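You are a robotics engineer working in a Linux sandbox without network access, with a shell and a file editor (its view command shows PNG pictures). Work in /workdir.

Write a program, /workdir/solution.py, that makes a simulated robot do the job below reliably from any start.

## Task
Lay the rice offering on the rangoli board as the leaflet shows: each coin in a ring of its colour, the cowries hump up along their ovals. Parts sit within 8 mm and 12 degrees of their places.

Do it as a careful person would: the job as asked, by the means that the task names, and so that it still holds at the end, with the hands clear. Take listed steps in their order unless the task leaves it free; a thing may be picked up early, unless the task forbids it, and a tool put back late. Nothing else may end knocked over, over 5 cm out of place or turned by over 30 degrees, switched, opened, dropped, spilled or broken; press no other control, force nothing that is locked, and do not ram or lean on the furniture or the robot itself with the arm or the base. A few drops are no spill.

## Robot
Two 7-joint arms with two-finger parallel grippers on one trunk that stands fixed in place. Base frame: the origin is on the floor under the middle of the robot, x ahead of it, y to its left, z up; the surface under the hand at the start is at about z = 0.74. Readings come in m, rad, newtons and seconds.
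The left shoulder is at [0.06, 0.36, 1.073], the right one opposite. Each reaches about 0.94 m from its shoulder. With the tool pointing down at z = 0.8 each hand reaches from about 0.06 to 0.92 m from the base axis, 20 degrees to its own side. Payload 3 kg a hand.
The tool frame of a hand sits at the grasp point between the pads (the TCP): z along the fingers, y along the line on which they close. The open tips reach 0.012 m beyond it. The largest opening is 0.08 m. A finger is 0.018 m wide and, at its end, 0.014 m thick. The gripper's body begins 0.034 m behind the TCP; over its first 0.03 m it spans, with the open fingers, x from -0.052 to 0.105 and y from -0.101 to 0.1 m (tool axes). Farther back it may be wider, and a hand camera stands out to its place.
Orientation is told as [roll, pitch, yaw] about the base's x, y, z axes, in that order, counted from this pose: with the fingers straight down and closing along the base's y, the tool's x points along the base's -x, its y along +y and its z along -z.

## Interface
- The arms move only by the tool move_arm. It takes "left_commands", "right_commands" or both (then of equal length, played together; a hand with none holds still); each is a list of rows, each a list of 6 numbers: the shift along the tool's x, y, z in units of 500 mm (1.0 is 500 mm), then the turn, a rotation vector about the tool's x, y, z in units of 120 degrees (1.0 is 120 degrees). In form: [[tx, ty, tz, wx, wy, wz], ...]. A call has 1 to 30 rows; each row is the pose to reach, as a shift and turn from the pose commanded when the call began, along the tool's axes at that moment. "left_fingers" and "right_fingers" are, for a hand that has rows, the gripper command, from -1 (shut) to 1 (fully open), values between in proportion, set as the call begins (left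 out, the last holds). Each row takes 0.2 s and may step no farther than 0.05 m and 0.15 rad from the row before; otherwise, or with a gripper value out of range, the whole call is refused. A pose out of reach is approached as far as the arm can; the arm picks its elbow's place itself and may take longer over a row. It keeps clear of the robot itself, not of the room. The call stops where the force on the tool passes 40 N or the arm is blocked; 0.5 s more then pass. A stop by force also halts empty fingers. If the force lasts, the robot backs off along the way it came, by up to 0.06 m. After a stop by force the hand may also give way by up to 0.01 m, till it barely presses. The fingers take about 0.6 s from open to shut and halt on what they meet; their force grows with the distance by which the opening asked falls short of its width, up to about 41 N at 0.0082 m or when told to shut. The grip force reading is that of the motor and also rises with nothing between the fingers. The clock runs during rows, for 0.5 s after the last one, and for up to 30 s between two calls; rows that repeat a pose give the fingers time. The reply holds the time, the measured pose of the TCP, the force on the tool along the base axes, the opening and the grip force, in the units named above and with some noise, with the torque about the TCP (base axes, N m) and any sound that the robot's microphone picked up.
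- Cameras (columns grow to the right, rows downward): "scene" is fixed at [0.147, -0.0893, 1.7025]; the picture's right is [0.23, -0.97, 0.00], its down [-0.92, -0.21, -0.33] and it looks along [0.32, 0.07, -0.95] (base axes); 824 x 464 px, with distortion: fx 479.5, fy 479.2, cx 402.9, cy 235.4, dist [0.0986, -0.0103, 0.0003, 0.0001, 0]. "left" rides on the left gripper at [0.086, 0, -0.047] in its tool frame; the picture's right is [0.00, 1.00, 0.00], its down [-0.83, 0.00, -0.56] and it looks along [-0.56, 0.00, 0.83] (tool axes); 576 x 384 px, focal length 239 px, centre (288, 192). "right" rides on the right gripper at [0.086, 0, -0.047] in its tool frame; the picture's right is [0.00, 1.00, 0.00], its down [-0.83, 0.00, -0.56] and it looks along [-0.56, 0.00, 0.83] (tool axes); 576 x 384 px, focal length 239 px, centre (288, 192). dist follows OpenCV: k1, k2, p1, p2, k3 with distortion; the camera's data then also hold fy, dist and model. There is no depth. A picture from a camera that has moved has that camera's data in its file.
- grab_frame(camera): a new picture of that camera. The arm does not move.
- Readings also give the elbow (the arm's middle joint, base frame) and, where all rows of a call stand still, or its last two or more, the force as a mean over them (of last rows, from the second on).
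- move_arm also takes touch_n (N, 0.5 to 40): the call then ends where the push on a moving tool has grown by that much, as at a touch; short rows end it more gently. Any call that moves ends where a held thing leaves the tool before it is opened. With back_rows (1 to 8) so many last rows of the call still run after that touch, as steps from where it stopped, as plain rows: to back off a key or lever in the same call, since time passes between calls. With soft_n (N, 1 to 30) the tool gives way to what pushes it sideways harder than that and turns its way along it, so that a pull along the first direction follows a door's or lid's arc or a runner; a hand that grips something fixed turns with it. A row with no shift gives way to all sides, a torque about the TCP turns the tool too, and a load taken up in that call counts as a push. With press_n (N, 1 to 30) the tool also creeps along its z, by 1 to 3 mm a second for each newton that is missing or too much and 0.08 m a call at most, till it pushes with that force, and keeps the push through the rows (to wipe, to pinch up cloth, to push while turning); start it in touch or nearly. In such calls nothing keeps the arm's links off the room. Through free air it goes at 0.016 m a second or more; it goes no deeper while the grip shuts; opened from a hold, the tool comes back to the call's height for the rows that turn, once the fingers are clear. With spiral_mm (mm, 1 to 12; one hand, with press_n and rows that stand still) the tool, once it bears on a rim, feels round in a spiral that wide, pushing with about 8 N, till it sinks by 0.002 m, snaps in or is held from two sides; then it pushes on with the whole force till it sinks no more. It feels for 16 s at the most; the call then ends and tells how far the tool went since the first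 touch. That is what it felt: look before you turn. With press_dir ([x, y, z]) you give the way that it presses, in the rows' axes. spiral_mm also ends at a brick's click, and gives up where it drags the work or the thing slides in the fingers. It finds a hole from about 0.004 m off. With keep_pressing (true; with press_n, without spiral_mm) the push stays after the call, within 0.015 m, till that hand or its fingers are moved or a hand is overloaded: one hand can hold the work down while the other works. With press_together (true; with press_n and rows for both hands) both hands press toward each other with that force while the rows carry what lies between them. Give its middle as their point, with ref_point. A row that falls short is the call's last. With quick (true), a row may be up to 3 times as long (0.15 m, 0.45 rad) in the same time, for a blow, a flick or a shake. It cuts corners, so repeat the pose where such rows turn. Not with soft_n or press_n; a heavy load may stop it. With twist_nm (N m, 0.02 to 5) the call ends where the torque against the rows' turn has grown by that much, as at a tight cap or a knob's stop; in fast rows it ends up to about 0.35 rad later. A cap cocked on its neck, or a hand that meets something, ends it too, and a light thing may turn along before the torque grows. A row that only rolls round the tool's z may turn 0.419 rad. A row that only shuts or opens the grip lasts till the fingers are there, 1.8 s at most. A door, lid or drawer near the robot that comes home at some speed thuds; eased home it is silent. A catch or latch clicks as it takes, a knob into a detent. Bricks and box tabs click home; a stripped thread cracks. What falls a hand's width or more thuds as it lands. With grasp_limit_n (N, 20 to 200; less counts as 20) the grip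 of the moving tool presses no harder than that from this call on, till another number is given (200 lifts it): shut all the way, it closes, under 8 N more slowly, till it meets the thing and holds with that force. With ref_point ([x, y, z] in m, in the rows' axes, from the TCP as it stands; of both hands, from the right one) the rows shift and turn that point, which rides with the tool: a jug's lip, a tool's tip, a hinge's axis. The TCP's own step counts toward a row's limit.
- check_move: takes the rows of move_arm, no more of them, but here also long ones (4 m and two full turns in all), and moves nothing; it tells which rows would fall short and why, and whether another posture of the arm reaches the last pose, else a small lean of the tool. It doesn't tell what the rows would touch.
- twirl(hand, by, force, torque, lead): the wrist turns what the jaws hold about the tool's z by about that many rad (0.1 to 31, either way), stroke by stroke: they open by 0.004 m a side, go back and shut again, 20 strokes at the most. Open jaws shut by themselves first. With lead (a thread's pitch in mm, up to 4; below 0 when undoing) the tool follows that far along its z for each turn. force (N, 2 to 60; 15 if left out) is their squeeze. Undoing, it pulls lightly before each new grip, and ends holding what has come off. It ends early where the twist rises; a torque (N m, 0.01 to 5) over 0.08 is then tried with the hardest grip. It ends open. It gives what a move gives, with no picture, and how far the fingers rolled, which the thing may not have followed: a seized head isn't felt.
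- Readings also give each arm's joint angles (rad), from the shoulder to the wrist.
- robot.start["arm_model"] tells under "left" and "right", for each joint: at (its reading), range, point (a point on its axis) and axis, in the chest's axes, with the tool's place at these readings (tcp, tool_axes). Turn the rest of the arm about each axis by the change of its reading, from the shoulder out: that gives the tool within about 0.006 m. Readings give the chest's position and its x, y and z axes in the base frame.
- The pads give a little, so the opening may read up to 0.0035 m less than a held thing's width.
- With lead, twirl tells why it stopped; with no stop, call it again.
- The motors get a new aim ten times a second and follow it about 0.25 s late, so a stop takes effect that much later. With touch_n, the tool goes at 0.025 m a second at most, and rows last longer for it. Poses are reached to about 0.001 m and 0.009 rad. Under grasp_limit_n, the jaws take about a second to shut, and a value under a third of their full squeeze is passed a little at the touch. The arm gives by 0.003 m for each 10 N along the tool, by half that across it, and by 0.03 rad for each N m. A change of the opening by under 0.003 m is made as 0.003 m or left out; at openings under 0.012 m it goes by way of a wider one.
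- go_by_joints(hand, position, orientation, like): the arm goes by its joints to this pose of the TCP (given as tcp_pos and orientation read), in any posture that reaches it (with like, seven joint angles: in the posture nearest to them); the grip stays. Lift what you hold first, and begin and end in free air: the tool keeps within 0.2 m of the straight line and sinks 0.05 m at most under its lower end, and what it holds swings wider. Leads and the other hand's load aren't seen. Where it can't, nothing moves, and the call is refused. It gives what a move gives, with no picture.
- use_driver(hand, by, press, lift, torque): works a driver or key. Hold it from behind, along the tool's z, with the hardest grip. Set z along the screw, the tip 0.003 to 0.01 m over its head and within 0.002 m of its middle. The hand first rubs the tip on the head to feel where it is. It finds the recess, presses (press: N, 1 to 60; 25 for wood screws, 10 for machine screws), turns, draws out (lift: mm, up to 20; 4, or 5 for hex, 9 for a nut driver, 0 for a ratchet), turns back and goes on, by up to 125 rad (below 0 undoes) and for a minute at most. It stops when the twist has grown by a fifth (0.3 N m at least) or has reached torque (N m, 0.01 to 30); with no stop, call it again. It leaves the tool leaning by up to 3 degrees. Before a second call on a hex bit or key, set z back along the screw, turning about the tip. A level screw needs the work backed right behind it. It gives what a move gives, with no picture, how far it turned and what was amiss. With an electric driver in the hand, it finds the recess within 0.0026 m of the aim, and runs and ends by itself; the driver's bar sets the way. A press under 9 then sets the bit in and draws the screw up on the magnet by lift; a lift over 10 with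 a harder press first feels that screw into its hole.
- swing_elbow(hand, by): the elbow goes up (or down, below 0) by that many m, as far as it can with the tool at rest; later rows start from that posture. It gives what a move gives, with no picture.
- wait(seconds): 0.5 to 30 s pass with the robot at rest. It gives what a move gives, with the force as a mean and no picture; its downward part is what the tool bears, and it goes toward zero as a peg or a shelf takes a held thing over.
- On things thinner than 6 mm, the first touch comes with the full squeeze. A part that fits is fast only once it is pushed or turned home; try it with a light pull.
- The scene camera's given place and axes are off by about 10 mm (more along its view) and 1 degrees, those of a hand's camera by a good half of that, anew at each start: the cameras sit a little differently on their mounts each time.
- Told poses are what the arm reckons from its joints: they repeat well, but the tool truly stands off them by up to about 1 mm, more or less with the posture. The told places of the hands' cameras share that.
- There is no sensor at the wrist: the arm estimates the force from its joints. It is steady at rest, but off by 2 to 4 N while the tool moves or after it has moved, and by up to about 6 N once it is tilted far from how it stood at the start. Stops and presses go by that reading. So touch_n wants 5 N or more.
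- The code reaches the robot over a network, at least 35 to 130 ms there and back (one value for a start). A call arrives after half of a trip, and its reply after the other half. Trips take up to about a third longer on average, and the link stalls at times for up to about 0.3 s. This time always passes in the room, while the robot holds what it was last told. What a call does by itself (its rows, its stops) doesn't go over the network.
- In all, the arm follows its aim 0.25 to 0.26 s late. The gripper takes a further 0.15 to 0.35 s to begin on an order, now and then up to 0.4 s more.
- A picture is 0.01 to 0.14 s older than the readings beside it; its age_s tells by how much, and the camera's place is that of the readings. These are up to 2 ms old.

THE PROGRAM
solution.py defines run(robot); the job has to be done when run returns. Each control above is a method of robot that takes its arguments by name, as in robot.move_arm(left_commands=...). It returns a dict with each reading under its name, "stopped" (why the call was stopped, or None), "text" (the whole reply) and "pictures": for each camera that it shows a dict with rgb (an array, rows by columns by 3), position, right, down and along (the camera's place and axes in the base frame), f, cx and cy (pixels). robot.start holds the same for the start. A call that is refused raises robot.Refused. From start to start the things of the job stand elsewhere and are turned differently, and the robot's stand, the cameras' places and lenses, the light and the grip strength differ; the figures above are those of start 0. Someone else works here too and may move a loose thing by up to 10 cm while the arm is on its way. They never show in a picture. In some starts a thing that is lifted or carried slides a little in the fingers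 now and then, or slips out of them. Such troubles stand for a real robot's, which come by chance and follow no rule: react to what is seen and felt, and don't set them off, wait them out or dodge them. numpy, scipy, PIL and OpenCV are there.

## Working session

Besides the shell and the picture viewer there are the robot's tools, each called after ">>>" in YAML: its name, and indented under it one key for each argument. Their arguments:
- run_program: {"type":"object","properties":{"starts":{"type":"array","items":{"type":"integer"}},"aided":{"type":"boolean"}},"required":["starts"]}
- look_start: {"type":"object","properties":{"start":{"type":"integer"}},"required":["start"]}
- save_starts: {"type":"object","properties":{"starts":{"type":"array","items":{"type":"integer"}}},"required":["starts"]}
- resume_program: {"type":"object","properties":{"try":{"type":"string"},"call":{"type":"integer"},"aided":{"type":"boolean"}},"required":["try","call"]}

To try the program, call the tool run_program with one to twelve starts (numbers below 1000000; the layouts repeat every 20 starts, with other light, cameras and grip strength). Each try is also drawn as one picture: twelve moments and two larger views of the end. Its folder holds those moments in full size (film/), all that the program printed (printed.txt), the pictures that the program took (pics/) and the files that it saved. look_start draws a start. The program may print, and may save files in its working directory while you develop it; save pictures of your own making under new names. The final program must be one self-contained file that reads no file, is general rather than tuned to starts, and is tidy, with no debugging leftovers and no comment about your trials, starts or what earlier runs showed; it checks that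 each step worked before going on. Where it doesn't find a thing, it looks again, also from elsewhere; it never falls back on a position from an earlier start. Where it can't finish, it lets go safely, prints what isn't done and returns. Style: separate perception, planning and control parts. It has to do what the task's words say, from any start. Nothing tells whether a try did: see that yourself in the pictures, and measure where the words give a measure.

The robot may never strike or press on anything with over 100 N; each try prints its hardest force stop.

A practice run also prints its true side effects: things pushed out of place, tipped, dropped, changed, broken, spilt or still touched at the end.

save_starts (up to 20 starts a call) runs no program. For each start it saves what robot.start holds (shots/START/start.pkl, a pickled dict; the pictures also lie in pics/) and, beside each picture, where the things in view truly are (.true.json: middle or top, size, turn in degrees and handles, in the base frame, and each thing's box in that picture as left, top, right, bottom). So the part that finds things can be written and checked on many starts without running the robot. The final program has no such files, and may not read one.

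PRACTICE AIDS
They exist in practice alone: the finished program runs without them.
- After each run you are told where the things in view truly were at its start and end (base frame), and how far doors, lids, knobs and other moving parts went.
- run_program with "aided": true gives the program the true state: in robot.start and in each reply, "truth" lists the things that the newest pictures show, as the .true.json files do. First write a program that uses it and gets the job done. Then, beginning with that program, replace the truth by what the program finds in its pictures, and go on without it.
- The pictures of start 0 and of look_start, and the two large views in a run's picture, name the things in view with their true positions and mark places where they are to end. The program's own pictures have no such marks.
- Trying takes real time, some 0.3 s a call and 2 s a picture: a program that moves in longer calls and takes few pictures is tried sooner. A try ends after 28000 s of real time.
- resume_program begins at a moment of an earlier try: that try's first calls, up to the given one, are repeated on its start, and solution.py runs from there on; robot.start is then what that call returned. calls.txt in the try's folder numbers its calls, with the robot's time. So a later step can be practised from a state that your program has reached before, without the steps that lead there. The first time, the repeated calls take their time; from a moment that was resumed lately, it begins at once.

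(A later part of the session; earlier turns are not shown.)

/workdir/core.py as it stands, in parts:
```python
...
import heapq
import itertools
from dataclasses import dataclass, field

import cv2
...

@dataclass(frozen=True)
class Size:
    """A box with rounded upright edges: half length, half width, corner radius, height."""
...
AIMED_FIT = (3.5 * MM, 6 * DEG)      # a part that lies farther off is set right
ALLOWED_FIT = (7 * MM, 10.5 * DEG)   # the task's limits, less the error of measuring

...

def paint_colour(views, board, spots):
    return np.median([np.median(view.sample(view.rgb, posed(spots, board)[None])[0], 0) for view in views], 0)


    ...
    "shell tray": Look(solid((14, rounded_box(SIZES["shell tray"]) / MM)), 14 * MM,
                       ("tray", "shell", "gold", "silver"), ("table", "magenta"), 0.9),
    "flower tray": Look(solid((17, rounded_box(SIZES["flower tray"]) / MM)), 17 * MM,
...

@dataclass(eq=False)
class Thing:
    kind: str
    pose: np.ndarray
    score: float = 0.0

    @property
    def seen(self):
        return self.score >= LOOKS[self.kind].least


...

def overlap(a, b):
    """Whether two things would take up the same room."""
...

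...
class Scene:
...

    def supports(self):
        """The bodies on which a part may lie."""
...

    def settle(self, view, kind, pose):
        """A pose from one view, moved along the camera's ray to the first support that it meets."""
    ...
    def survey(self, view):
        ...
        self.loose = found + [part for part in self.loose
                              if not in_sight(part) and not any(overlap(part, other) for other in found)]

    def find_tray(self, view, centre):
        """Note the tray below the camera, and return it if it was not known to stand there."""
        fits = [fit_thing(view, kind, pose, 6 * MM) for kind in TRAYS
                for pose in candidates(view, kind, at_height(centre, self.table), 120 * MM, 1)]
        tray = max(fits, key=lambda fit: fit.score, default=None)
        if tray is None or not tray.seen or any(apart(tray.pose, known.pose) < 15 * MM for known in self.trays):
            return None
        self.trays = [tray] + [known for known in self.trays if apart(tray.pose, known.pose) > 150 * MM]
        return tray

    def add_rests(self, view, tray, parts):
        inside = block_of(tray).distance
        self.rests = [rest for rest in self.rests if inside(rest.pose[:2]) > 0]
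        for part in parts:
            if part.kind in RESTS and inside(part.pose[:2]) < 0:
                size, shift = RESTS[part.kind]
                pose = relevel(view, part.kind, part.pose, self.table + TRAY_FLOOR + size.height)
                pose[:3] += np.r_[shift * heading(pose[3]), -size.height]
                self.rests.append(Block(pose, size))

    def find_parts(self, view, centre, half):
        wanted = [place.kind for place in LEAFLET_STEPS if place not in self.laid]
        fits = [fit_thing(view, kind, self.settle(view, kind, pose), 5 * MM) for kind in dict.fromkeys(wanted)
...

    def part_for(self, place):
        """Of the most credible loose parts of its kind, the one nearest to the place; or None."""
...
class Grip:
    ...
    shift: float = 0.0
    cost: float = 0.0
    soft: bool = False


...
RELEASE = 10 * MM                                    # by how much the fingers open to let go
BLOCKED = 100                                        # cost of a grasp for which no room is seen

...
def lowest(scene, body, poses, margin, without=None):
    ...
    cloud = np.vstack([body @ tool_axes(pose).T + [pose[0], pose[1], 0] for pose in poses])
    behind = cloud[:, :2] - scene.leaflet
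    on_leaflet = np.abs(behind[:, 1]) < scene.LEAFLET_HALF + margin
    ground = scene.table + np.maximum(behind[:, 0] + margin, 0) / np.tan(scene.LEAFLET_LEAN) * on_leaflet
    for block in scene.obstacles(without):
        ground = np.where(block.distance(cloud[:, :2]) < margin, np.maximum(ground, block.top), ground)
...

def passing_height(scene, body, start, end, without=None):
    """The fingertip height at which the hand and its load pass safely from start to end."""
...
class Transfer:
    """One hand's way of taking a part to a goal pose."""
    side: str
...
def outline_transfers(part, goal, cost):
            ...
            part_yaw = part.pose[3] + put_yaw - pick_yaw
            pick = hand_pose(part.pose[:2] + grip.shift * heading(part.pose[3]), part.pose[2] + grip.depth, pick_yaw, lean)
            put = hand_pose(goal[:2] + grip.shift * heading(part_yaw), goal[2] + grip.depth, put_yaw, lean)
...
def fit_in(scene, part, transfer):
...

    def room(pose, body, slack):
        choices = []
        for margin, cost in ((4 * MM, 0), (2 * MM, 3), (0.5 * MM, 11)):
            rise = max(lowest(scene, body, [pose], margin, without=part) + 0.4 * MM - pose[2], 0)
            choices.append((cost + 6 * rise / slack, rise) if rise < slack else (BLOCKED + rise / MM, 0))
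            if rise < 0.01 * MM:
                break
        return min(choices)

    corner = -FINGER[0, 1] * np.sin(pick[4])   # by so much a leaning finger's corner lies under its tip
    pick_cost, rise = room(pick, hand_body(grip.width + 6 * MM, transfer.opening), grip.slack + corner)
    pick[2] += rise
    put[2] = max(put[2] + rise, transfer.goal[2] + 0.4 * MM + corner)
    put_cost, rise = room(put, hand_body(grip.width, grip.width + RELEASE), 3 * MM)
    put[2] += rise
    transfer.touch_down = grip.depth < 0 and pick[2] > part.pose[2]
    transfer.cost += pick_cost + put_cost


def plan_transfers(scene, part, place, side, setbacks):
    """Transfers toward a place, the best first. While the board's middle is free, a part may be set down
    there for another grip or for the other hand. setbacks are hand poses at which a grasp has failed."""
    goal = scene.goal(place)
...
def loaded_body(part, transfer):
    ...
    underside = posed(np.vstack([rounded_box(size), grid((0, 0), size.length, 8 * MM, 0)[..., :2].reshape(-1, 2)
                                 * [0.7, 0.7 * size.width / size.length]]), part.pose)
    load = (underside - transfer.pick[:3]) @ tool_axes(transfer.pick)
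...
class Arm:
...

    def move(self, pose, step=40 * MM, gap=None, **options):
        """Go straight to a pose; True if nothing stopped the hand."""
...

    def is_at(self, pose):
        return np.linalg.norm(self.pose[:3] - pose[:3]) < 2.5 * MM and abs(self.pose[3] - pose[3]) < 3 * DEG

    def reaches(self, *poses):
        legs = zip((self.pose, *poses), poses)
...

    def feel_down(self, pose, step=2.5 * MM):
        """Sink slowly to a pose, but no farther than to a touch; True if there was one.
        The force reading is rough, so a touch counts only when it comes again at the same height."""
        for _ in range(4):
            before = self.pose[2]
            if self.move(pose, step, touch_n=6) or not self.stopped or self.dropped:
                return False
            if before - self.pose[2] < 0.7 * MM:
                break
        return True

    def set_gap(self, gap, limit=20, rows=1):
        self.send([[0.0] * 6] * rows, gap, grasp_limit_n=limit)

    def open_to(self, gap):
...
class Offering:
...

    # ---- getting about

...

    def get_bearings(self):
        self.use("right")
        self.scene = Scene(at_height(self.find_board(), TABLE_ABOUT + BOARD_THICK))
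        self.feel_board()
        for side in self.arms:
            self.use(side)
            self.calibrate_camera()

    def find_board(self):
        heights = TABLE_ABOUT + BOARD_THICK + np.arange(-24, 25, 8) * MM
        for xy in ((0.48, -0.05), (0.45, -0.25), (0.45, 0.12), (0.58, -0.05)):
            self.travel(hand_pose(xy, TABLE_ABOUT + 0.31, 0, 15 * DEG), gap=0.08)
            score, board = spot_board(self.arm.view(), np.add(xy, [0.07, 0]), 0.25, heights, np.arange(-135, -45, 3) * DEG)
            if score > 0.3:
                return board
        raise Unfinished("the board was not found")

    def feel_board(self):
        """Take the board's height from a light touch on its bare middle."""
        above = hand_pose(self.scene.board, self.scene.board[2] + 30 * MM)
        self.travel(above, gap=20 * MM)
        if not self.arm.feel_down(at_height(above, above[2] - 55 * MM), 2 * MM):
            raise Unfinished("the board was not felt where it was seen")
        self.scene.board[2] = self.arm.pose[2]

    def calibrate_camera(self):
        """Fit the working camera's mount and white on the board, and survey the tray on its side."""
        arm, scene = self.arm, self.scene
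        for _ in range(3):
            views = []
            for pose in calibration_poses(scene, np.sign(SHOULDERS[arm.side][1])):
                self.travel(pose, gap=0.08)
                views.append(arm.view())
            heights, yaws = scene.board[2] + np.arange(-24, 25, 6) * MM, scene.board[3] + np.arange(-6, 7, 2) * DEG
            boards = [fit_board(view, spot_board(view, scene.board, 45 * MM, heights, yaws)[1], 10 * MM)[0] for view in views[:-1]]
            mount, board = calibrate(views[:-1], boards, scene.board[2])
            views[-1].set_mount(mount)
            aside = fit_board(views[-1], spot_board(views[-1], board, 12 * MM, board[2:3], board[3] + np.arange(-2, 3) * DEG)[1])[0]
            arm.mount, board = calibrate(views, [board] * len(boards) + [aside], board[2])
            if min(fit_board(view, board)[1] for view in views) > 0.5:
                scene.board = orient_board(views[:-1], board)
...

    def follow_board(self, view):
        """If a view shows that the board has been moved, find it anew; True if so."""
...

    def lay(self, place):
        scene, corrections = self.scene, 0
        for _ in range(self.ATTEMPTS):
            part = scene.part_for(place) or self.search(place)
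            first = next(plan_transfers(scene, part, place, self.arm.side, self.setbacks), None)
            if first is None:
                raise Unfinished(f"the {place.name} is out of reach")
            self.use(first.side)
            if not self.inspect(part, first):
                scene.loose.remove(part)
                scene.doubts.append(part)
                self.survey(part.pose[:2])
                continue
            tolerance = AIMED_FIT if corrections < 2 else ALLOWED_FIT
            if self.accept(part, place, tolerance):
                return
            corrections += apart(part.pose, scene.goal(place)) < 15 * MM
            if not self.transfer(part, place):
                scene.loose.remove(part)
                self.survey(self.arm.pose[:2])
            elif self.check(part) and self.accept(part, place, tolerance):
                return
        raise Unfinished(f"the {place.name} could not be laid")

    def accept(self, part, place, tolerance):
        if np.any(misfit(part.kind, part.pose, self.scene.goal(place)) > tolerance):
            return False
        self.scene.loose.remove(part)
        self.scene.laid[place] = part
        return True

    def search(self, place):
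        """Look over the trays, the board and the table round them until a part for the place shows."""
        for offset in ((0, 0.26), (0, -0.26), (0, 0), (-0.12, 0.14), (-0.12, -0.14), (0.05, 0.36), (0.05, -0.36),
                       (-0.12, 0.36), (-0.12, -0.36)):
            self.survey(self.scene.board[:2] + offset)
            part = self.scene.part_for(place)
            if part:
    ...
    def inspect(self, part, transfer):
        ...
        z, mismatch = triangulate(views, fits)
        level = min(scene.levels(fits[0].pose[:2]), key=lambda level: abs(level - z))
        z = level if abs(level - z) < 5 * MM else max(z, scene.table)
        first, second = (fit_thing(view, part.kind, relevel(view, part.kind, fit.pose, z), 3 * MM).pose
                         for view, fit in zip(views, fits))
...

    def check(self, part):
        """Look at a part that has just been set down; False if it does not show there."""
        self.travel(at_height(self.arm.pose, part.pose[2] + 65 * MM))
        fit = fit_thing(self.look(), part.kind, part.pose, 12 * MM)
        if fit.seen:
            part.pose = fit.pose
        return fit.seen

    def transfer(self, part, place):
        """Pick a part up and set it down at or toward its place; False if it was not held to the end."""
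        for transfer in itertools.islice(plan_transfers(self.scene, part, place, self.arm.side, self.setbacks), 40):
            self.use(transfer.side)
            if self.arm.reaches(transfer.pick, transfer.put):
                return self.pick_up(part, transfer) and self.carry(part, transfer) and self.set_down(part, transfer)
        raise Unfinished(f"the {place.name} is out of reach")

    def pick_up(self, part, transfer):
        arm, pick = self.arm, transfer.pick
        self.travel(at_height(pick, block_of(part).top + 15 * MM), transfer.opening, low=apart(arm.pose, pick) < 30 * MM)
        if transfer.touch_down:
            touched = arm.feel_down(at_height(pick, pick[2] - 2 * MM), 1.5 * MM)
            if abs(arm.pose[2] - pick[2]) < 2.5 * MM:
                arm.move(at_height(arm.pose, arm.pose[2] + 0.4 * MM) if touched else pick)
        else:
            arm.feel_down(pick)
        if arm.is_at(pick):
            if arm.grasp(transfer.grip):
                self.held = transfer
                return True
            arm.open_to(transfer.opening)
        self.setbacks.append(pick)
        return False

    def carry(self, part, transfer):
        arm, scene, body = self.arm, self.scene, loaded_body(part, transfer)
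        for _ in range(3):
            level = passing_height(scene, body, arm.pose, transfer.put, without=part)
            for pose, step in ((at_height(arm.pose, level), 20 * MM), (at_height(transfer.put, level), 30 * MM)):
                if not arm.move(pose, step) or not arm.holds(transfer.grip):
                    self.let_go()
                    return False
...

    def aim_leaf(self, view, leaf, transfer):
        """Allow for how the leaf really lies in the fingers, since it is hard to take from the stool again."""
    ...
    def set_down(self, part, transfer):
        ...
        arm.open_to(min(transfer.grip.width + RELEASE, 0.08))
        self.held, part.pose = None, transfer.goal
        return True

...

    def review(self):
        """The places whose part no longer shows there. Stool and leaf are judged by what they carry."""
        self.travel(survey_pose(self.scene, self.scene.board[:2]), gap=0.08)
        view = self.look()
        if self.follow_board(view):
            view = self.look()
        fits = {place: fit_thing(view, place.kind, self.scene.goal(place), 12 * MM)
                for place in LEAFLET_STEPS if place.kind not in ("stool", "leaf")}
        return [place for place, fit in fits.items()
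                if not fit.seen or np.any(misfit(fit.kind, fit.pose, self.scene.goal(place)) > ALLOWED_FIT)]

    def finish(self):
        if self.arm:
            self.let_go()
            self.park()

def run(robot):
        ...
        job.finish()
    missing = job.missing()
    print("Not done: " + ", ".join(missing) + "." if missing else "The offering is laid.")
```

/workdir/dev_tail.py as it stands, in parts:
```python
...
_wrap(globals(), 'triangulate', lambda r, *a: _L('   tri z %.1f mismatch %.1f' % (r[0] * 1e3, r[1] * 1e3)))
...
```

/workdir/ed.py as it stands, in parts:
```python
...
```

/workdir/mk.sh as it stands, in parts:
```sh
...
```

```bash
cd /workdir && cat > e2.py <<'E'
from ed import sub
s=open('core.py').read()
def between(a,b):
    i=s.index(a); j=s.index(b,i); return s[i:j]
sub(
'''@dataclass(eq=False)
class Thing:
    kind: str
    pose: np.ndarray
    score: float = 0.0
''','''@dataclass(eq=False)
class Thing:
    """Something that was seen. sag: how far below its pose's height it may reach, if it leans on something."""
    kind: str
    pose: np.ndarray
    score: float = 0.0
    sag: float = 0.0
''',
between('def overlap(a, b):','    @property\n    def table'),
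'''def rivals(a, b):
    """Whether two matches are of one and the same thing."""
    if max(SIZES[a.kind].length, SIZES[b.kind].length) > 30 * MM:
        return a.kind == b.kind
    return apart(a.pose, b.pose) < 17 * MM


@dataclass
class Scene:
    board: np.ndarray
    leaflet: np.ndarray                           # the middle of a line that its foot stays behind
    trays: list = field(default_factory=list)
    rests: list = field(default_factory=list)
    loose: list = field(default_factory=list)     # parts that are still to be laid
    laid: dict = field(default_factory=dict)      # Place: part
    doubts: list = field(default_factory=list)    # parts that a close look did not bear out

''',
between('    def supports(self):','    def settle('),
'''    def parts(self):
        return self.loose + list(self.laid.values())

    def floors(self):
        """The broad bodies on which a part may lie."""
        blocks = [Block(at_height(self.board, self.table), Size(BOARD_HALF, BOARD_HALF, 0, BOARD_THICK))]
        return blocks + [Block(tray.pose, replace(SIZES[tray.kind], height=TRAY_FLOOR)) for tray in self.trays]

    def supports(self):
        stack = [block_of(part) for part in self.laid.values() if part.kind in ("stool", "leaf")]
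        return self.floors() + self.rests + stack

    def obstacles(self, without=None):
        rims = [Block(tray.pose, SIZES[tray.kind], TRAY_WALL) for tray in self.trays]
        return self.floors() + self.rests + rims + [block_of(part) for part in self.parts() if part is not without]

    def leaflet_height(self, xy, margin=0.0):
        """How high over the table the leaning leaflet may stand at these points."""
        behind = xy - self.leaflet
        return np.maximum(behind[..., 0] + margin, 0) / np.tan(LEAFLET_LEAN) * (np.abs(behind[..., 1]) < 0.27 + margin)

    def levels(self, xy):
        """Heights of all that may carry a part at this spot, the floor's first."""
        floor = max([self.table] + [block.top for block in self.floors() if block.distance(xy) < 0])
        return [floor] + [block.top for block in self.supports() if block.distance(xy) < 0 and block.top > floor]

    def is_covered(self, part):
        return any(other is not part and block_of(other).distance(part.pose[:2]) < 5 * MM
                   and (other in self.loose or block_of(other).top > block_of(part).top) for other in self.parts())

''',
'''                              if not in_sight(part) and not any(overlap(part, other) for other in found)]
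''','''                              if not in_sight(part) and not any(rivals(part, other) for other in found)]

    def find_leaflet(self, view):
        fit = fit_thing(view, "leaflet", np.r_[self.board[:2] + [0.2, 0], self.table, 0], 0.13)
        if fit.seen:
            slant = np.tan(fit.pose[3])
            self.leaflet[0] = fit.pose[0] - slant * (self.leaflet[1] - fit.pose[1]) - SIZES["leaflet"].width * abs(slant)
''',
between('    def find_tray(','        for part in parts:\n            if part.kind in RESTS'),
'''    def find_tray(self, view, centre):
        """Note the tray below the camera, and return it if it is seen for the first time."""
        fits = [fit_thing(view, kind, pose, 6 * MM) for kind in TRAYS
                for pose in candidates(view, kind, at_height(centre, self.table), 120 * MM, 1)]
        tray = max(fits, key=lambda fit: fit.score, default=None)
        if tray is None or not tray.seen:
            return None
        known = next((known for known in self.trays if apart(tray.pose, known.pose) < 150 * MM), None)
        if known is None:
            self.trays.append(tray)
            return tray
        if apart(tray.pose, known.pose) > 10 * MM and fit_thing(view, known.kind, known.pose, 6 * MM).score < tray.score - 0.2:
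            tray.pose[3] = known.pose[3] + wrap(tray.pose[3] - known.pose[3], np.pi)
            for rest in self.rests:
                if block_of(known).distance(rest.pose[:2]) < 0:
                    rest.pose = moved_along(rest.pose, known.pose, tray.pose)
            known.pose = tray.pose
        return None

    def add_rests(self, view, tray, parts):
''',
'''            if part.kind in RESTS and inside(part.pose[:2]) < 0:''','''            if part.kind in RESTS and block_of(tray).distance(part.pose[:2]) < 0:''',
between('        wanted = [place.kind for place in LEAFLET_STEPS if place not in self.laid]','    def part_for'),
'''        kinds = [place.kind for place in LEAFLET_STEPS]
        wanted = dict.fromkeys(place.kind for place in LEAFLET_STEPS if place not in self.laid)
        fits = [fit_thing(view, kind, self.settle(view, kind, pose), 5 * MM) for kind in wanted
                for pose in candidates(view, kind, centre, half, 2 * kinds.count(kind) + 1)
                if not self.leaflet_height(pose[:2])]
        found = []
        for fit in sorted(fits, key=lambda fit: -fit.score):
            if fit.seen and not any(rivals(fit, other) for other in found + list(self.laid.values())):
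                found.append(fit)
        return found

''',
'from dataclasses import dataclass, field','from dataclasses import dataclass, field, replace',
between('    behind = cloud[:, :2] - scene.leaflet','    for block in scene.obstacles(without)'),
'''    ground = scene.table + scene.leaflet_height(cloud[:, :2], margin)
''',
between('def passing_height(','@dataclass\nclass Transfer'),
'''def passing_height(scene, body, start, end):
    """The fingertip height at which the hand passes safely from start to end."""
    return lowest(scene, body, [start, *way_between(start, end, 15 * MM, 0.2)], 10 * MM) + CLEARANCE


def carrying_way(scene, body, start, end, part):
    """Hand poses from above start to above end that keep a load low, and clear of all that lies on the way."""
    way = np.array([start, *way_between(start, end, 18 * MM, 0.1)])
    needed = np.array([lowest(scene, body, [pose], 10 * MM, without=part) for pose in way]) + CLEARANCE
    steps = np.abs(np.subtract.outer(*2 * [np.arange(len(way))]))
    way[:, 2] = (needed - 10 * MM * np.maximum(steps - 1, 0)).max(1)
    return way


''',
'''BLOCKED = 100 ''','''CLEARANCE = 18 * MM                                  # over obstacles, enough for a part that slides in the fingers
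BLOCKED = 100 ''',
'''    """One hand's way of taking a part to a goal pose."""''',
'''    """One hand's way of taking a part to a goal pose. Fingertips that stay above highest would miss the part;
    with touch_down they feel for the surface under it first."""''',
'''    cost: float
    touch_down: bool = False''','''    cost: float
    highest: float = 0.0
    touch_down: bool = False''',
'''part.pose[2] + grip.depth, pick_yaw, lean)''','''part.pose[2] - part.sag + grip.depth, pick_yaw, lean)''',
between('    def room(pose, body, slack):','def plan_transfers'),
'''    def room(pose, body, slack):
        choices = []
        for margin, cost in ((4 * MM, 0), (2 * MM, 3), (0.5 * MM, 11)):
            rise = max(lowest(scene, body, [pose], margin, without=part) + 0.4 * MM - pose[2], 0)
            choices.append((cost + 6 * rise / slack, rise) if rise < slack else (BLOCKED + rise / MM, slack))
            if rise < 0.01 * MM:
                break
        return min(choices)

    corner = -FINGER[0, 1] * np.sin(pick[4])   # by so much a leaning finger's corner lies under its tip
    slack = grip.slack + part.sag + corner
    pick_cost, rise = room(pick, hand_body(grip.width, transfer.opening), slack)
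    transfer.highest = pick[2] + slack
    transfer.touch_down = grip.depth < 0 < rise + grip.depth
    pick[2] += rise
    put[2] = max(put[2] + rise - part.sag, transfer.goal[2] + 0.4 * MM + corner)
    put_cost, rise = room(put, hand_body(grip.width, grip.width + RELEASE), 3 * MM)
    put[2] += rise
    transfer.cost += pick_cost + put_cost


''',
'''[0.7, 0.7 * size.width / size.length]]), part.pose)''','''[0.7, 0.7 * size.width / size.length]]), at_height(part.pose, part.pose[2] - part.sag))''',
between('    def move(self, pose, step=40','    def is_at'),
'''    def follow(self, way, gap=None, **options):
        """Go through a list of poses; True if nothing stopped the hand."""
        for first in range(0, len(way), self.ROWS_PER_CALL):
            if first and np.linalg.norm(self.pose[:3] - way[first - 1, :3]) > 8 * MM:
                return False
            self.send(self.rows(way[first:first + self.ROWS_PER_CALL]), gap, **options)
            if self.stopped:
                return False
        return True

    def move(self, pose, step=40 * MM, gap=None, **options):
        return self.follow(way_between(self.pose, pose, step, 0.13), gap, **options)

''',
between('    def feel_down(self','    def set_gap'),
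'''    def feel_down(self, pose, step=2.5 * MM):
        """Sink slowly to a pose, but no farther than to a touch; True if there was one.
        The force reading is rough, so a touch counts only when it comes again at the same height."""
        for _ in range(8):
            before = self.pose
            share = min(1, 0.79 * self.ROWS_PER_CALL * step / np.linalg.norm(pose[:3] - before[:3]))
            self.move(before + share * (pose - before), step, touch_n=6)
            if self.dropped or share == 1 and not self.stopped:
                return False
            if before[2] - self.pose[2] < 0.7 * MM:
                break
        return True

''',
)
E
python e2.py && grep -n "class Offering" core.py
```

```text
5:The class Offering works through the leaflet's steps with them and checks every step.
1023:class Offering:
```

```bash
cd /workdir && cat > e3.py <<'E'
from ed import sub
s=open('core.py').read()
def between(a,b):
    i=s.index(a); j=s.index(b,i); return s[i:j]
sub(
between('        for _ in range(8):\n            before = self.pose\n','    def set_gap'),
'''        for _ in range(8):
            before, rows = self.pose[2], self.rows(way_between(self.pose, pose, step, 0.13))
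            self.send(rows[:28] + 2 * [rows[:28][-1]], touch_n=6)   # still rows keep watch while the arm catches up
            if self.dropped or len(rows) <= 28 and not self.stopped:
                return False
            if before - self.pose[2] < 0.7 * MM:
                break
        return True

''',
between('class Offering:','    # ---- getting about'),
'''class Offering:
    ATTEMPTS = 12             # for one place
    LOOK_GAP = 70 * MM
    TRAVEL_HEIGHT = 75 * MM   # of the empty hand's fingertips over the board

    def __init__(self, robot):
        self.arms = {side: Arm(robot, side) for side in ("right", "left")}
        self.arm = self.scene = self.held = None
        self.setbacks = []
        self.attempts, self.corrections = Counter(), Counter()

    def do_all(self):
        """Take the leaflet's steps in their order. A step that cannot be done is taken up again at the end."""
        self.get_bearings()
        for _ in range(3):
            postponed = []
            while place := self.next_place(postponed):
                try:
                    self.lay(place)
                except Unfinished as trouble:
                    print(f"Postponed: {trouble}.")
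                    postponed.append(place)
            self.review()
            if not self.missing():
                return

    def missing(self):
        return [place for place in LEAFLET_STEPS if self.scene is None or place not in self.scene.laid]

    def next_place(self, postponed):
        for place in self.missing():
            if place not in postponed:
                return place
            if place.kind in ("stool", "leaf"):   # all later parts rest on these
                break
        return None

''',
between('    def get_bearings(self):','    def follow_board'),
'''    def get_bearings(self):
        for side in self.arms:
            self.use(side)
            if self.scene and self.calibrate_camera():
                continue
            if not any(self.find_board() and self.feel_board() and self.calibrate_camera() for _ in range(3)):
                raise Unfinished(f"the board was not found with the {side} camera")

    def find_board(self):
        """Look for the board from high above; True if it shows."""
        heights, yaws = TABLE_ABOUT + BOARD_THICK + np.arange(-24, 25, 8) * MM, np.arange(-135, -45, 3) * DEG
        for xy in ((0.48, -0.05), (0.45, -0.25), (0.45, 0.12), (0.58, -0.05)):
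            self.travel(hand_pose(xy, TABLE_ABOUT + 0.31, 0, 15 * DEG), gap=0.08)
            score, board = spot_board(self.arm.view(), np.add(xy, [0.07, 0]), 0.25, heights, yaws)
            if score > 0.3:
                self.scene = self.scene or Scene(board, board[:2] + [LEAFLET_BEHIND, 0])
                self.scene.board = at_height(board, TABLE_ABOUT + BOARD_THICK)
                return True
        return False

    def feel_board(self):
        """Take the board's height from a light touch on its bare middle; True if it was felt."""
        board = self.scene.board
        self.travel(hand_pose(board, board[2] + 30 * MM), gap=20 * MM)
        felt = self.arm.feel_down(hand_pose(board, board[2] - 25 * MM), 2 * MM)
        if felt:
            board[2] = self.arm.pose[2]
        return felt

    def calibrate_camera(self):
        """Fit the working camera's mount and white on the board, and survey the tray on its side;
        False if the board does not show as expected."""
        arm, scene, views = self.arm, self.scene, []
        arm.mount = np.zeros(6)
        for pose in calibration_poses(scene, np.sign(SHOULDERS[arm.side][1])):
            self.travel(pose, gap=0.08)
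            views.append(arm.view())
        mount, board, share = calibrate_on_board(views, scene.board)
        if share < 0.5:
            return False
        scene.board = orient_board(views[:-1], board)
        arm.mount, arm.white = mount, paint_colour(views[:-1], scene.board, WHITE_SPOTS)
        scene.find_leaflet(views[0].prepare(arm.white, scene.board))
        scene.survey(views[-1].prepare(arm.white, scene.board))
        return True

''',
'''def paint_colour(views''','''def calibrate_on_board(views, guess):
    """Mount, board pose and the least share of lines that agree, from views of the board and a last one from aside."""
    heights, yaws = guess[2] + np.arange(-24, 25, 6) * MM, guess[3] + np.arange(-6, 7, 2) * DEG
    boards = [fit_board(view, spot_board(view, guess, 45 * MM, heights, yaws)[1], 10 * MM)[0] for view in views[:-1]]
    mount, board = calibrate(views[:-1], boards, guess[2])
    views[-1].set_mount(mount)
    rough = spot_board(views[-1], board, 12 * MM, board[2:3], board[3] + np.arange(-2, 3) * DEG)[1]
    mount, board = calibrate(views, [board] * len(boards) + [fit_board(views[-1], rough)[0]], board[2])
    return mount, board, min(fit_board(view, board)[1] for view in views)


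def paint_colour(views''',
between('    def lay(self, place):','    def search('),
'''    def lay(self, place):
        """One attempt at a place: find a part for it, measure it, take it there and look at the result."""
        scene = self.scene
        self.attempts[place] += 1
        if self.attempts[place] > self.ATTEMPTS:
            raise Unfinished(f"the {place.name} could not be laid")
        part = scene.part_for(place) or self.search(place)
        first = next(plan_transfers(scene, part, place, self.arm.side, self.setbacks), None)
        if first is None:
            raise Unfinished(f"the {place.name} is out of reach")
        self.use(first.side)
        if not self.inspect(part, first):
            scene.doubts.append(part)
            self.look_again(part, part.pose)
        elif self.accept(part, place):
            pass
        elif not self.transfer(part, place):
            self.look_again(part, self.arm.pose)
            self.review()
        elif self.check(part) and self.accept(part, place) and self.attempts[place] > 1:
            self.review()

    def look_again(self, part, pose):
        self.scene.loose.remove(part)
        self.survey(pose[:2])

    def accept(self, part, place):
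        """Count a part as laid if it lies well enough in its place."""
        scene = self.scene
        patient = self.corrections[place] < 2 and part.kind != "leaf"
        if part.sag or np.any(misfit(part.kind, part.pose, scene.goal(place)) > (AIMED_FIT if patient else ALLOWED_FIT)):
            return False
        scene.loose.remove(part)
        scene.laid[place] = part
        return True

''',
between('        level = min(scene.levels(fits[0]','        first, second = (fit_thing'),
'''        levels = scene.levels(relevel(views[0], part.kind, fits[0].pose, z)[:2])
        level = min(levels, key=lambda level: abs(level - z))
        is_level = abs(level - z) < 4.5 * MM or z < levels[0]
        z = level if is_level else z
        missed = any(block_of(part).distance(pose[:2]) < 0 for pose in self.setbacks)
        part.sag = min(z - levels[0], 15 * MM) if missed or not is_level else 0.0
''',
between('    def check(self, part):','    def aim_leaf'),
'''    def check(self, part):
        """Look at a part that has just been set down; False if it does not show there."""
        self.travel(at_height(self.arm.pose, part.pose[2] + 65 * MM))
        view = self.look()
        self.follow_board(view)
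        fit = fit_thing(view, part.kind, part.pose, 12 * MM)
        if fit.seen:
            part.pose = fit.pose
        return fit.seen

    def transfer(self, part, place):
        """Pick a part up and set it down at or toward its place; False if it was not held to the end."""
        self.corrections[place] += apart(part.pose, self.scene.goal(place)) < 15 * MM
        for transfer in itertools.islice(plan_transfers(self.scene, part, place, self.arm.side, self.setbacks), 40):
            self.use(transfer.side)
            if self.arm.reaches(transfer.pick, transfer.put):
                return self.pick_up(part, transfer) and self.carry(part, transfer) and self.set_down(part, transfer)
        raise Unfinished(f"the {place.name} is out of reach")

    def pick_up(self, part, transfer):
        arm, pick = self.arm, transfer.pick
        above = at_height(pick, block_of(part).top + part.sag + 15 * MM)
        self.travel(above, transfer.opening, low=apart(arm.pose, pick) < 30 * MM)
        if arm.feel_down(at_height(pick, pick[2] - 2 * MM * transfer.touch_down), 2 * MM):
            arm.move(at_height(arm.pose, arm.pose[2] + 0.4 * MM))
        elif transfer.touch_down:
            arm.move(pick)
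        if arm.is_over(pick) and arm.pose[2] < max(transfer.highest, pick[2] + 2.5 * MM):
            if arm.grasp(transfer.grip):
                self.held = transfer
                return True
            arm.open_to(transfer.opening)
        self.setbacks.append(pick)
        return False

    def carry(self, part, transfer):
        arm, scene, body = self.arm, self.scene, loaded_body(part, transfer)
        for _ in range(3):
            way = carrying_way(scene, body, arm.pose, transfer.put, part)
            if not (arm.move(way[0], 15 * MM) and arm.follow(way[1:]) and arm.holds(transfer.grip)):
                self.let_go()
                return False
            view, board = self.look(), scene.board
            if not self.follow_board(view):
                break
            transfer.put, transfer.goal = (moved_along(pose, board, scene.board) for pose in (transfer.put, transfer.goal))
        if part.kind == "leaf" and not part.sag:
            self.aim_leaf(view, part, transfer)
        return True

''',
'''        self.held, part.pose = None, transfer.goal
''','''        self.held, part.pose, part.sag = None, transfer.goal, 0.0
''',
between('    def is_at(self, pose):','    def reaches'),
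'''    def is_over(self, pose):
        return apart(self.pose, pose) < 2.5 * MM and abs(self.pose[3] - pose[3]) < 3 * DEG

''',
between('    def review(self):','    def finish'),
'''    def review(self):
        """Look over the board, and count as loose again what no longer shows in its place."""
        scene = self.scene
        if not scene.laid:
            return
        self.travel(survey_pose(scene, scene.board[:2]), gap=0.08)
        view = self.look()
        if self.follow_board(view):
            view = self.look()
        for place in [place for place, part in scene.laid.items() if not scene.is_covered(part)]:
            fit = fit_thing(view, place.kind, scene.goal(place), 12 * MM)
            if not fit.seen or np.any(misfit(fit.kind, fit.pose, scene.goal(place)) > ALLOWED_FIT):
                scene.loose.append(scene.laid.pop(place))

''',
'''    missing = job.missing()
''','''    missing = [place.name for place in job.missing()]
''',
'import itertools\n','import itertools\nfrom collections import Counter\n',
'''ALLOWED_FIT = (7 * MM, 10.5 * DEG)   #''','''ALLOWED_FIT = (6 * MM, 9.5 * DEG)    #''',
)
sub("lambda r, j, p, pl, tol: (r or","lambda r, j, p, pl: (r or",
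"_wrap(Arm, 'move', lambda r, a, pose, *x, **k: r and not a.is_at(pose) and _L('     short', _p(pose), _p(a.pose)))",
"_wrap(Arm, 'follow', lambda r, a, way, *x, **k: r and np.linalg.norm(a.pose[:3] - way[-1][:3]) > .004 and _L('     short', _p(way[-1]), _p(a.pose)))",
"lambda r, j: _L('CAL', j.arm.side,","lambda r, j: _L('CAL', r, 'leaflet', np.round(j.scene.leaflet * 1e3), j.arm.side,",
"_L('  inspect', r, _p(p.pose),","_L('  inspect', r, _p(p.pose), 'SAG %.0f' % (p.sag * 1e3) if p.sag else '',",
"in ('carry', 'review') and","in ('carry', 'check', 'review') and",
"'missing', _S['job'].missing())","'missing', [p.name for p in _S['job'].missing()])",
path='/workdir/dev_tail.py')
E
python e3.py && ./mk.sh && echo ok
```

```text
ok
```

```bash
cd /workdir && cat > e4.py <<'E'
from ed import sub
s=open('core.py').read()
def between(a,b):
    i=s.index(a); j=s.index(b,i); return s[i:j]
sub(
between('        levels = scene.levels(relevel(views[0]','        first, second = (fit_thing'),
'''        missed = any(block_of(part).distance(pose[:2]) < 0 for pose in self.setbacks)
        z, part.sag = scene.seat(relevel(views[0], part.kind, fits[0].pose, z), trust_rests=not missed)
''',
between('    def supports(self):','    def obstacles'),
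'''    def supports(self, with_rests=True):
        stack = [block_of(part) for part in self.laid.values() if part.kind in ("stool", "leaf")]
        return self.floors() + stack + (self.rests if with_rests else [])

''',
between('    def levels(self, xy):','    def is_covered'),
'''    def levels(self, xy, with_rests=True):
        """Heights of all that may carry a part at this spot."""
        floor = max([self.table] + [block.top for block in self.floors() if block.distance(xy) < 0])
        return [floor] + [block.top for block in self.supports(with_rests) if block.distance(xy) < 0 and block.top > floor]

    def seat(self, pose, trust_rests):
        """A measured part's height, taken from its support if it lies flat on one, and its sag if it does not."""
        levels = np.array(self.levels(pose[:2], trust_rests))
        nearest = levels[np.abs(levels - pose[2]).argmin()]
        if abs(nearest - pose[2]) < 4.5 * MM or pose[2] < levels.min():
            return nearest, 0.0
        return pose[2], min(pose[2] - levels[levels < pose[2]].max(), 15 * MM)

''',
between('        if not self.inspect(part, first):','    def look_again'),
'''        if not self.inspect(part, first):
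            scene.doubts.append(part)
            self.look_again(part, part.pose)
            return
        if self.accept(part, place):
            return
        if not self.transfer(part, place):
            self.look_again(part, self.arm.pose)
            self.review()
        elif self.check(part) and self.accept(part, place) and self.attempts[place] > 1:
            self.review()

''')
E
python e4.py
cat > drop_tail.py <<'E'


# ================= DEV ONLY: the fingers open on the way, to practise recovery
_DROP = dict(p=0.5, kinds=None, rng=None, done=Counter())
_follow = Arm.follow
def _dropping(a, way, gap=None, **k):
    j = _S['job']
    if _DROP['rng'] is None: _DROP['rng'] = np.random.default_rng(int(abs(a.robot.start['left_tcp_pos'][0]) * 1e4) + int(np.asarray(a.robot.start['pictures']['scene']['rgb'], int).sum() % 1000))
    rng = _DROP['rng']; place = _S.get('place')
    if _sys._getframe(1).f_code.co_name == 'carry' and len(way) > 5 and not _DROP['done'][place]:
        _DROP['done'][place] += 1
        if (_DROP['kinds'] is None or place.kind in _DROP['kinds']) and rng.random() < _DROP['p']:
            n = rng.integers(0, len(way) - 3)
            if n and not _follow(a, way[:n]): return False
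            a.send(a.rows(way[n:n + 4]), min(a.gap + .012, .08)); _L('  DROP', place.kind, _p(way[n + 1]), _p(a.pose))
            return False
    return _follow(a, way, gap, **k)
Arm.follow = _dropping
_wrap(Offering, 'lay', before=lambda j, p: _S.update(place=p))
E
./mk.sh && cat > t13.py <<'E'
# offline: survey scores in old data (trays right/wrong; silver coins)
from dv import *
R=[];W=[]
for d in sorted(glob.glob('runs/020_*')+glob.glob('runs/019_*')):
    m=load(d)
    for x in m:
        if x['tag'] in('survey','review') or x['tag']=='calibrate_camera' and x['pose'][4]>.2:
            if x['tag']=='calibrate_camera' and d.endswith('65') and x['call']<20: continue
            v=view(x,m); c=np.r_[v.position[:2]+[.05,0],.74]
            fits=[fit_thing(v,k,p,.006) for k in TRAYS for p in candidates(v,k,c,.12,1)]
            if fits:
                f=max(fits,key=lambda f:f.score); T=[t for y in m for t in y['truth'] if t['kind']==f.kind][0]
                (R if apart(f.pose,T['centre'])<.008 else W).append(round(float(f.score),2))
print('right',sorted(R)); print('wrong',sorted(W))
E
python t13.py
```

```text
right [0.73, 0.8, 0.88, 0.96, 0.97, 0.99, 1.03, 1.06, 1.07, 1.07, 1.07, 1.07, 1.08, 1.13, 1.13, 1.14, 1.14, 1.15, 1.15, 1.16, 1.17, 1.17, 1.18, 1.18, 1.18, 1.19, 1.19, 1.19, 1.21, 1.21, 1.21, 1.21, 1.21, 1.23, 1.23, 1.23, 1.23, 1.23, 1.24, 1.25, 1.25, 1.25, 1.26, 1.26, 1.27, 1.27, 1.27, 1.29, 1.29, 1.3, 1.3, 1.3, 1.33, 1.34, 1.34, 1.34, 1.34]
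wrong [0.3, 0.33, 0.33, 0.49, 0.49, 0.5, 0.5, 0.51, 0.51, 0.51, 0.52, 0.52, 0.53, 0.53, 0.53, 0.53, 0.53, 0.53, 0.54, 0.54, 0.55, 0.55, 0.56, 0.6, 0.61, 0.61, 0.66, 0.68]
```

```bash
cd /workdir && sed -i 's/("table", "magenta"), 0.9)/("table", "magenta"), 0.8)/' core.py && ./mk.sh drop_tail.py
```

```text
(no output)
```

>>> run_program:
  starts: [74,75,76,77]
  aided: true

```text
start 74: the program ran to its end; ended at 1093 s after 615 calls; force stops 0; side effects: none; picture: runs/021_start74/film.png
truly, at the start (base frame, m): painted rangoli board middle [0.482, 0.019, 0.75], turned -92.0 degrees; large gold coin middle [0.397, 0.308, 0.755], turned -86.0 degrees; large gold coin middle [0.501, 0.316, 0.755], turned -86.0 degrees; large silver coin middle [0.553, 0.32, 0.755], turned -86.0 degrees; large silver coin middle [0.449, 0.312, 0.755], turned -86.0 degrees; large money cowrie middle [0.403, 0.237, 0.753], turned -86.0 degrees; large money cowrie middle [0.454, 0.24, 0.753], turned 94.0 degrees; large money cowrie middle [0.506, 0.245, 0.753], turned -86.0 degrees; large money cowrie middle [0.558, 0.248, 0.753], turned 94.0 degrees; double jasmine blossom middle [0.379, -0.257, 0.753], turned -83.0 degrees; double jasmine blossom middle [0.385, -0.305, 0.753], turned -83.0 degrees; oblong brass stool middle [0.524, -0.234, 0.76], turned -83.0 degrees; narrow betel leaf middle [0.452, -0.242, 0.754], turned -83.0 degrees; heaped rice cup middle [0.373, -0.204, 0.759], turned -83.0 degrees; leaf and flower tray middle [0.456, -0.242, 0.748], turned -83.0 degrees; rice offering leaflet middle [0.773, 0.027, 0.873], turned -104.0 degrees
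truly, at the end (base frame, m): painted rangoli board middle [0.484, 0.017, 0.75], turned -91.0 degrees; large gold coin middle [0.392, 0.114, 0.761], turned -84.0 degrees; large gold coin middle [0.577, 0.109, 0.761], turned -91.0 degrees; large silver coin middle [0.574, -0.079, 0.761], turned -43.0 degrees; large silver coin middle [0.388, -0.075, 0.761], turned -88.0 degrees; large money cowrie middle [0.384, 0.018, 0.769], turned -90.0 degrees; large money cowrie middle [0.481, -0.084, 0.769], turned 179.0 degrees; large money cowrie middle [0.484, 0.115, 0.769], turned -1.0 degrees; large money cowrie middle [0.583, 0.014, 0.769], turned 89.0 degrees; double jasmine blossom middle [0.482, -0.02, 0.799], turned -91.0 degrees; double jasmine blossom middle [0.484, 0.056, 0.799], turned -89.0 degrees; oblong brass stool middle [0.484, 0.017, 0.775], turned -91.0 degrees; narrow betel leaf middle [0.483, 0.011, 0.787], turned -91.0 degrees; heaped rice cup middle [0.4, -0.128, 0.76], turned -46.0 degrees; coin and shell tray middle [0.477, 0.278, 0.747], turned -86.0 degrees; leaf and flower tray middle [0.456, -0.242, 0.748], turned -83.0 degrees
Postponed: the cup could not be laid.
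Postponed: the cup could not be laid.
Postponed: the cup could not be laid.
Not done: cup.

start 75: the program ran to its end; ended at 1339 s after 709 calls; force stops 0; side effects: none; picture: runs/021_start75/film.png
truly, at the start (base frame, m): painted rangoli board middle [0.535, -0.08, 0.75], turned -96.0 degrees; large gold coin middle [0.411, 0.217, 0.755], turned -93.0 degrees; large gold coin middle [0.514, 0.212, 0.755], turned -93.0 degrees; large silver coin middle [0.566, 0.21, 0.755], turned -93.0 degrees; large silver coin middle [0.463, 0.215, 0.755], turned -93.0 degrees; large money cowrie middle [0.407, 0.146, 0.753], turned -93.0 degrees; large money cowrie middle [0.459, 0.142, 0.753], turned 87.0 degrees; large money cowrie middle [0.511, 0.141, 0.753], turned -93.0 degrees; large money cowrie middle [0.563, 0.138, 0.753], turned 87.0 degrees; double jasmine blossom middle [0.447, -0.342, 0.753], turned -98.0 degrees; double jasmine blossom middle [0.44, -0.389, 0.753], turned -98.0 degrees; oblong brass stool middle [0.593, -0.357, 0.76], turned -98.0 degrees; narrow betel leaf middle [0.521, -0.346, 0.754], turned -98.0 degrees; heaped rice cup middle [0.455, -0.288, 0.759], turned -98.0 degrees; leaf and flower tray middle [0.525, -0.347, 0.748], turned -98.0 degrees; coin and shell tray middle [0.487, 0.178, 0.747], turned -93.0 degrees
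truly, at the end (base frame, m): painted rangoli board middle [0.536, -0.079, 0.75], turned -96.0 degrees; large gold coin middle [0.452, 0.022, 0.761], turned -96.0 degrees; large gold coin middle [0.637, 0.004, 0.761], turned -51.0 degrees; large silver coin middle [0.431, -0.165, 0.761], turned -98.0 degrees; large silver coin middle [0.617, -0.184, 0.761], turned -96.0 degrees; large money cowrie middle [0.436, -0.071, 0.769], turned -95.0 degrees; large money cowrie middle [0.544, 0.019, 0.769], turned 174.0 degrees; large money cowrie middle [0.523, -0.18, 0.77], turned -7.0 degrees; large money cowrie middle [0.633, -0.091, 0.769], turned 84.0 degrees; double jasmine blossom middle [0.448, -0.342, 0.753], turned -98.0 degrees; double jasmine blossom middle [0.441, -0.389, 0.753], turned -98.0 degrees; oblong brass stool middle [0.535, -0.081, 0.775], turned -95.0 degrees; narrow betel leaf middle [0.553, -0.217, 0.757], turned -106.0 degrees; heaped rice cup middle [0.455, -0.288, 0.759], turned -98.0 degrees; leaf and flower tray middle [0.526, -0.347, 0.748], turned -98.0 degrees; coin and shell tray middle [0.486, 0.178, 0.747], turned -93.0 degrees
Postponed: no silver coin was found.
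Postponed: the far silver coin could not be laid.
Postponed: the leaf could not be laid.
Postponed: the far silver coin could not be laid.
Postponed: the leaf could not be laid.
Postponed: the far silver coin could not be laid.
Postponed: the leaf could not be laid.
Not done: far silver coin, leaf, cup, blossom at the leaf's tip, blossom at the leaf's base.

start 76: the program ran to its end; ended at 1297 s after 706 calls; force stops 0; side effects: none; picture: runs/021_start76/film.png
truly, at the start (base frame, m): painted rangoli board middle [0.487, -0.028, 0.75], turned -89.0 degrees; large gold coin middle [0.418, 0.271, 0.755], turned -97.0 degrees; large gold coin middle [0.521, 0.259, 0.755], turned -97.0 degrees; large silver coin middle [0.573, 0.253, 0.755], turned -97.0 degrees; large silver coin middle [0.47, 0.265, 0.755], turned -97.0 degrees; large money cowrie middle [0.41, 0.199, 0.753], turned -97.0 degrees; large money cowrie middle [0.461, 0.193, 0.753], turned 83.0 degrees; large money cowrie middle [0.513, 0.188, 0.753], turned -97.0 degrees; large money cowrie middle [0.565, 0.181, 0.753], turned 83.0 degrees; double jasmine blossom middle [0.39, -0.289, 0.753], turned -88.0 degrees; double jasmine blossom middle [0.392, -0.337, 0.753], turned -88.0 degrees; oblong brass stool middle [0.536, -0.278, 0.76], turned -88.0 degrees; narrow betel leaf middle [0.464, -0.28, 0.754], turned -88.0 degrees; heaped rice cup middle [0.388, -0.235, 0.759], turned -88.0 degrees; leaf and flower tray middle [0.468, -0.28, 0.748], turned -88.0 degrees; coin and shell tray middle [0.491, 0.226, 0.747], turned -97.0 degrees
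truly, at the end (base frame, m): painted rangoli board middle [0.488, -0.028, 0.75], turned -89.0 degrees; large gold coin middle [0.393, 0.063, 0.761], turned -89.0 degrees; large gold coin middle [0.58, 0.067, 0.761], turned -133.0 degrees; large silver coin middle [0.583, -0.119, 0.761], turned -92.0 degrees; large silver coin middle [0.394, -0.122, 0.761], turned -92.0 degrees; large money cowrie middle [0.486, 0.072, 0.769], turned -178.0 degrees; large money cowrie middle [0.489, -0.128, 0.769], turned 3.0 degrees; large money cowrie middle [0.527, 0.119, 0.747], turned -161.0 degrees; large money cowrie middle [0.587, -0.025, 0.769], turned 91.0 degrees; double jasmine blossom middle [0.487, -0.067, 0.799], turned -90.0 degrees; double jasmine blossom middle [0.438, -0.216, 0.753], turned 24.0 degrees; oblong brass stool middle [0.487, -0.028, 0.775], turned -89.0 degrees; narrow betel leaf middle [0.486, -0.033, 0.787], turned -89.0 degrees; heaped rice cup middle [0.449, -0.126, 0.774], turned 65.0 degrees; leaf and flower tray middle [0.468, -0.28, 0.748], turned -88.0 degrees; coin and shell tray middle [0.491, 0.226, 0.747], turned -97.0 degrees
Postponed: no cowrie was found.
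Postponed: no cup was found.
Postponed: the blossom at the leaf's base is out of reach.
Postponed: no cowrie was found.
Postponed: no cup was found.
CRASH        ~~~~~~~~~~~~~~~~~~~~~^^^^^^^^^^^^^^^^^^
  File "solution.py", line 1380, in grab_frame
    for x in t or []: x['kind'] = [v for k, v in _KIND.items() if k in x['name']][0]
                                  ~~~~~~~~~~~~~~~~~~~~~~~~~~~~~~~~~~~~~~~~~~~~~~~^^^
IndexError: list index out of range

start 77: the program ran to its end; ended at 990 s after 556 calls; force stops 0; side effects: none; picture: runs/021_start77/film.png
truly, at the start (base frame, m): painted rangoli board middle [0.503, -0.02, 0.75], turned -86.0 degrees; large gold coin middle [0.385, 0.262, 0.755], turned -83.0 degrees; large gold coin middle [0.488, 0.276, 0.755], turned -83.0 degrees; large silver coin middle [0.54, 0.282, 0.755], turned -83.0 degrees; large silver coin middle [0.437, 0.269, 0.755], turned -83.0 degrees; large money cowrie middle [0.394, 0.191, 0.753], turned -83.0 degrees; large money cowrie middle [0.446, 0.197, 0.753], turned 97.0 degrees; large money cowrie middle [0.497, 0.205, 0.753], turned -83.0 degrees; large money cowrie middle [0.549, 0.211, 0.753], turned 97.0 degrees; double jasmine blossom middle [0.384, -0.308, 0.753], turned -88.0 degrees; double jasmine blossom middle [0.386, -0.356, 0.753], turned -88.0 degrees; oblong brass stool middle [0.53, -0.296, 0.76], turned -88.0 degrees; narrow betel leaf middle [0.457, -0.299, 0.754], turned -88.0 degrees; heaped rice cup middle [0.382, -0.254, 0.759], turned -88.0 degrees; leaf and flower tray middle [0.462, -0.299, 0.748], turned -88.0 degrees; coin and shell tray middle [0.467, 0.237, 0.747], turned -83.0 degrees
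truly, at the end (base frame, m): painted rangoli board middle [0.503, -0.02, 0.75], turned -86.0 degrees; large gold coin middle [0.402, 0.068, 0.761], turned -86.0 degrees; large gold coin middle [0.591, 0.078, 0.761], turned -87.0 degrees; large silver coin middle [0.601, -0.108, 0.761], turned -42.0 degrees; large silver coin middle [0.414, -0.118, 0.761], turned -86.0 degrees; large money cowrie middle [0.509, -0.119, 0.768], turned -176.0 degrees; large money cowrie middle [0.496, 0.079, 0.769], turned 4.0 degrees; large money cowrie middle [0.602, -0.014, 0.769], turned 92.0 degrees; double jasmine blossom middle [0.5, 0.017, 0.799], turned -87.0 degrees; oblong brass stool middle [0.502, -0.022, 0.775], turned -87.0 degrees; narrow betel leaf middle [0.502, -0.029, 0.787], turned -86.0 degrees; heaped rice cup middle [0.428, -0.167, 0.76], turned -61.0 degrees; leaf and flower tray middle [0.462, -0.299, 0.748], turned -88.0 degrees; coin and shell tray middle [0.467, 0.237, 0.747], turned -83.0 degrees
Postponed: no gold coin was found.
Postponed: no cup was found.
Postponed: no cup was found.
Postponed: the cup could not be laid.
Not done: cup.
```

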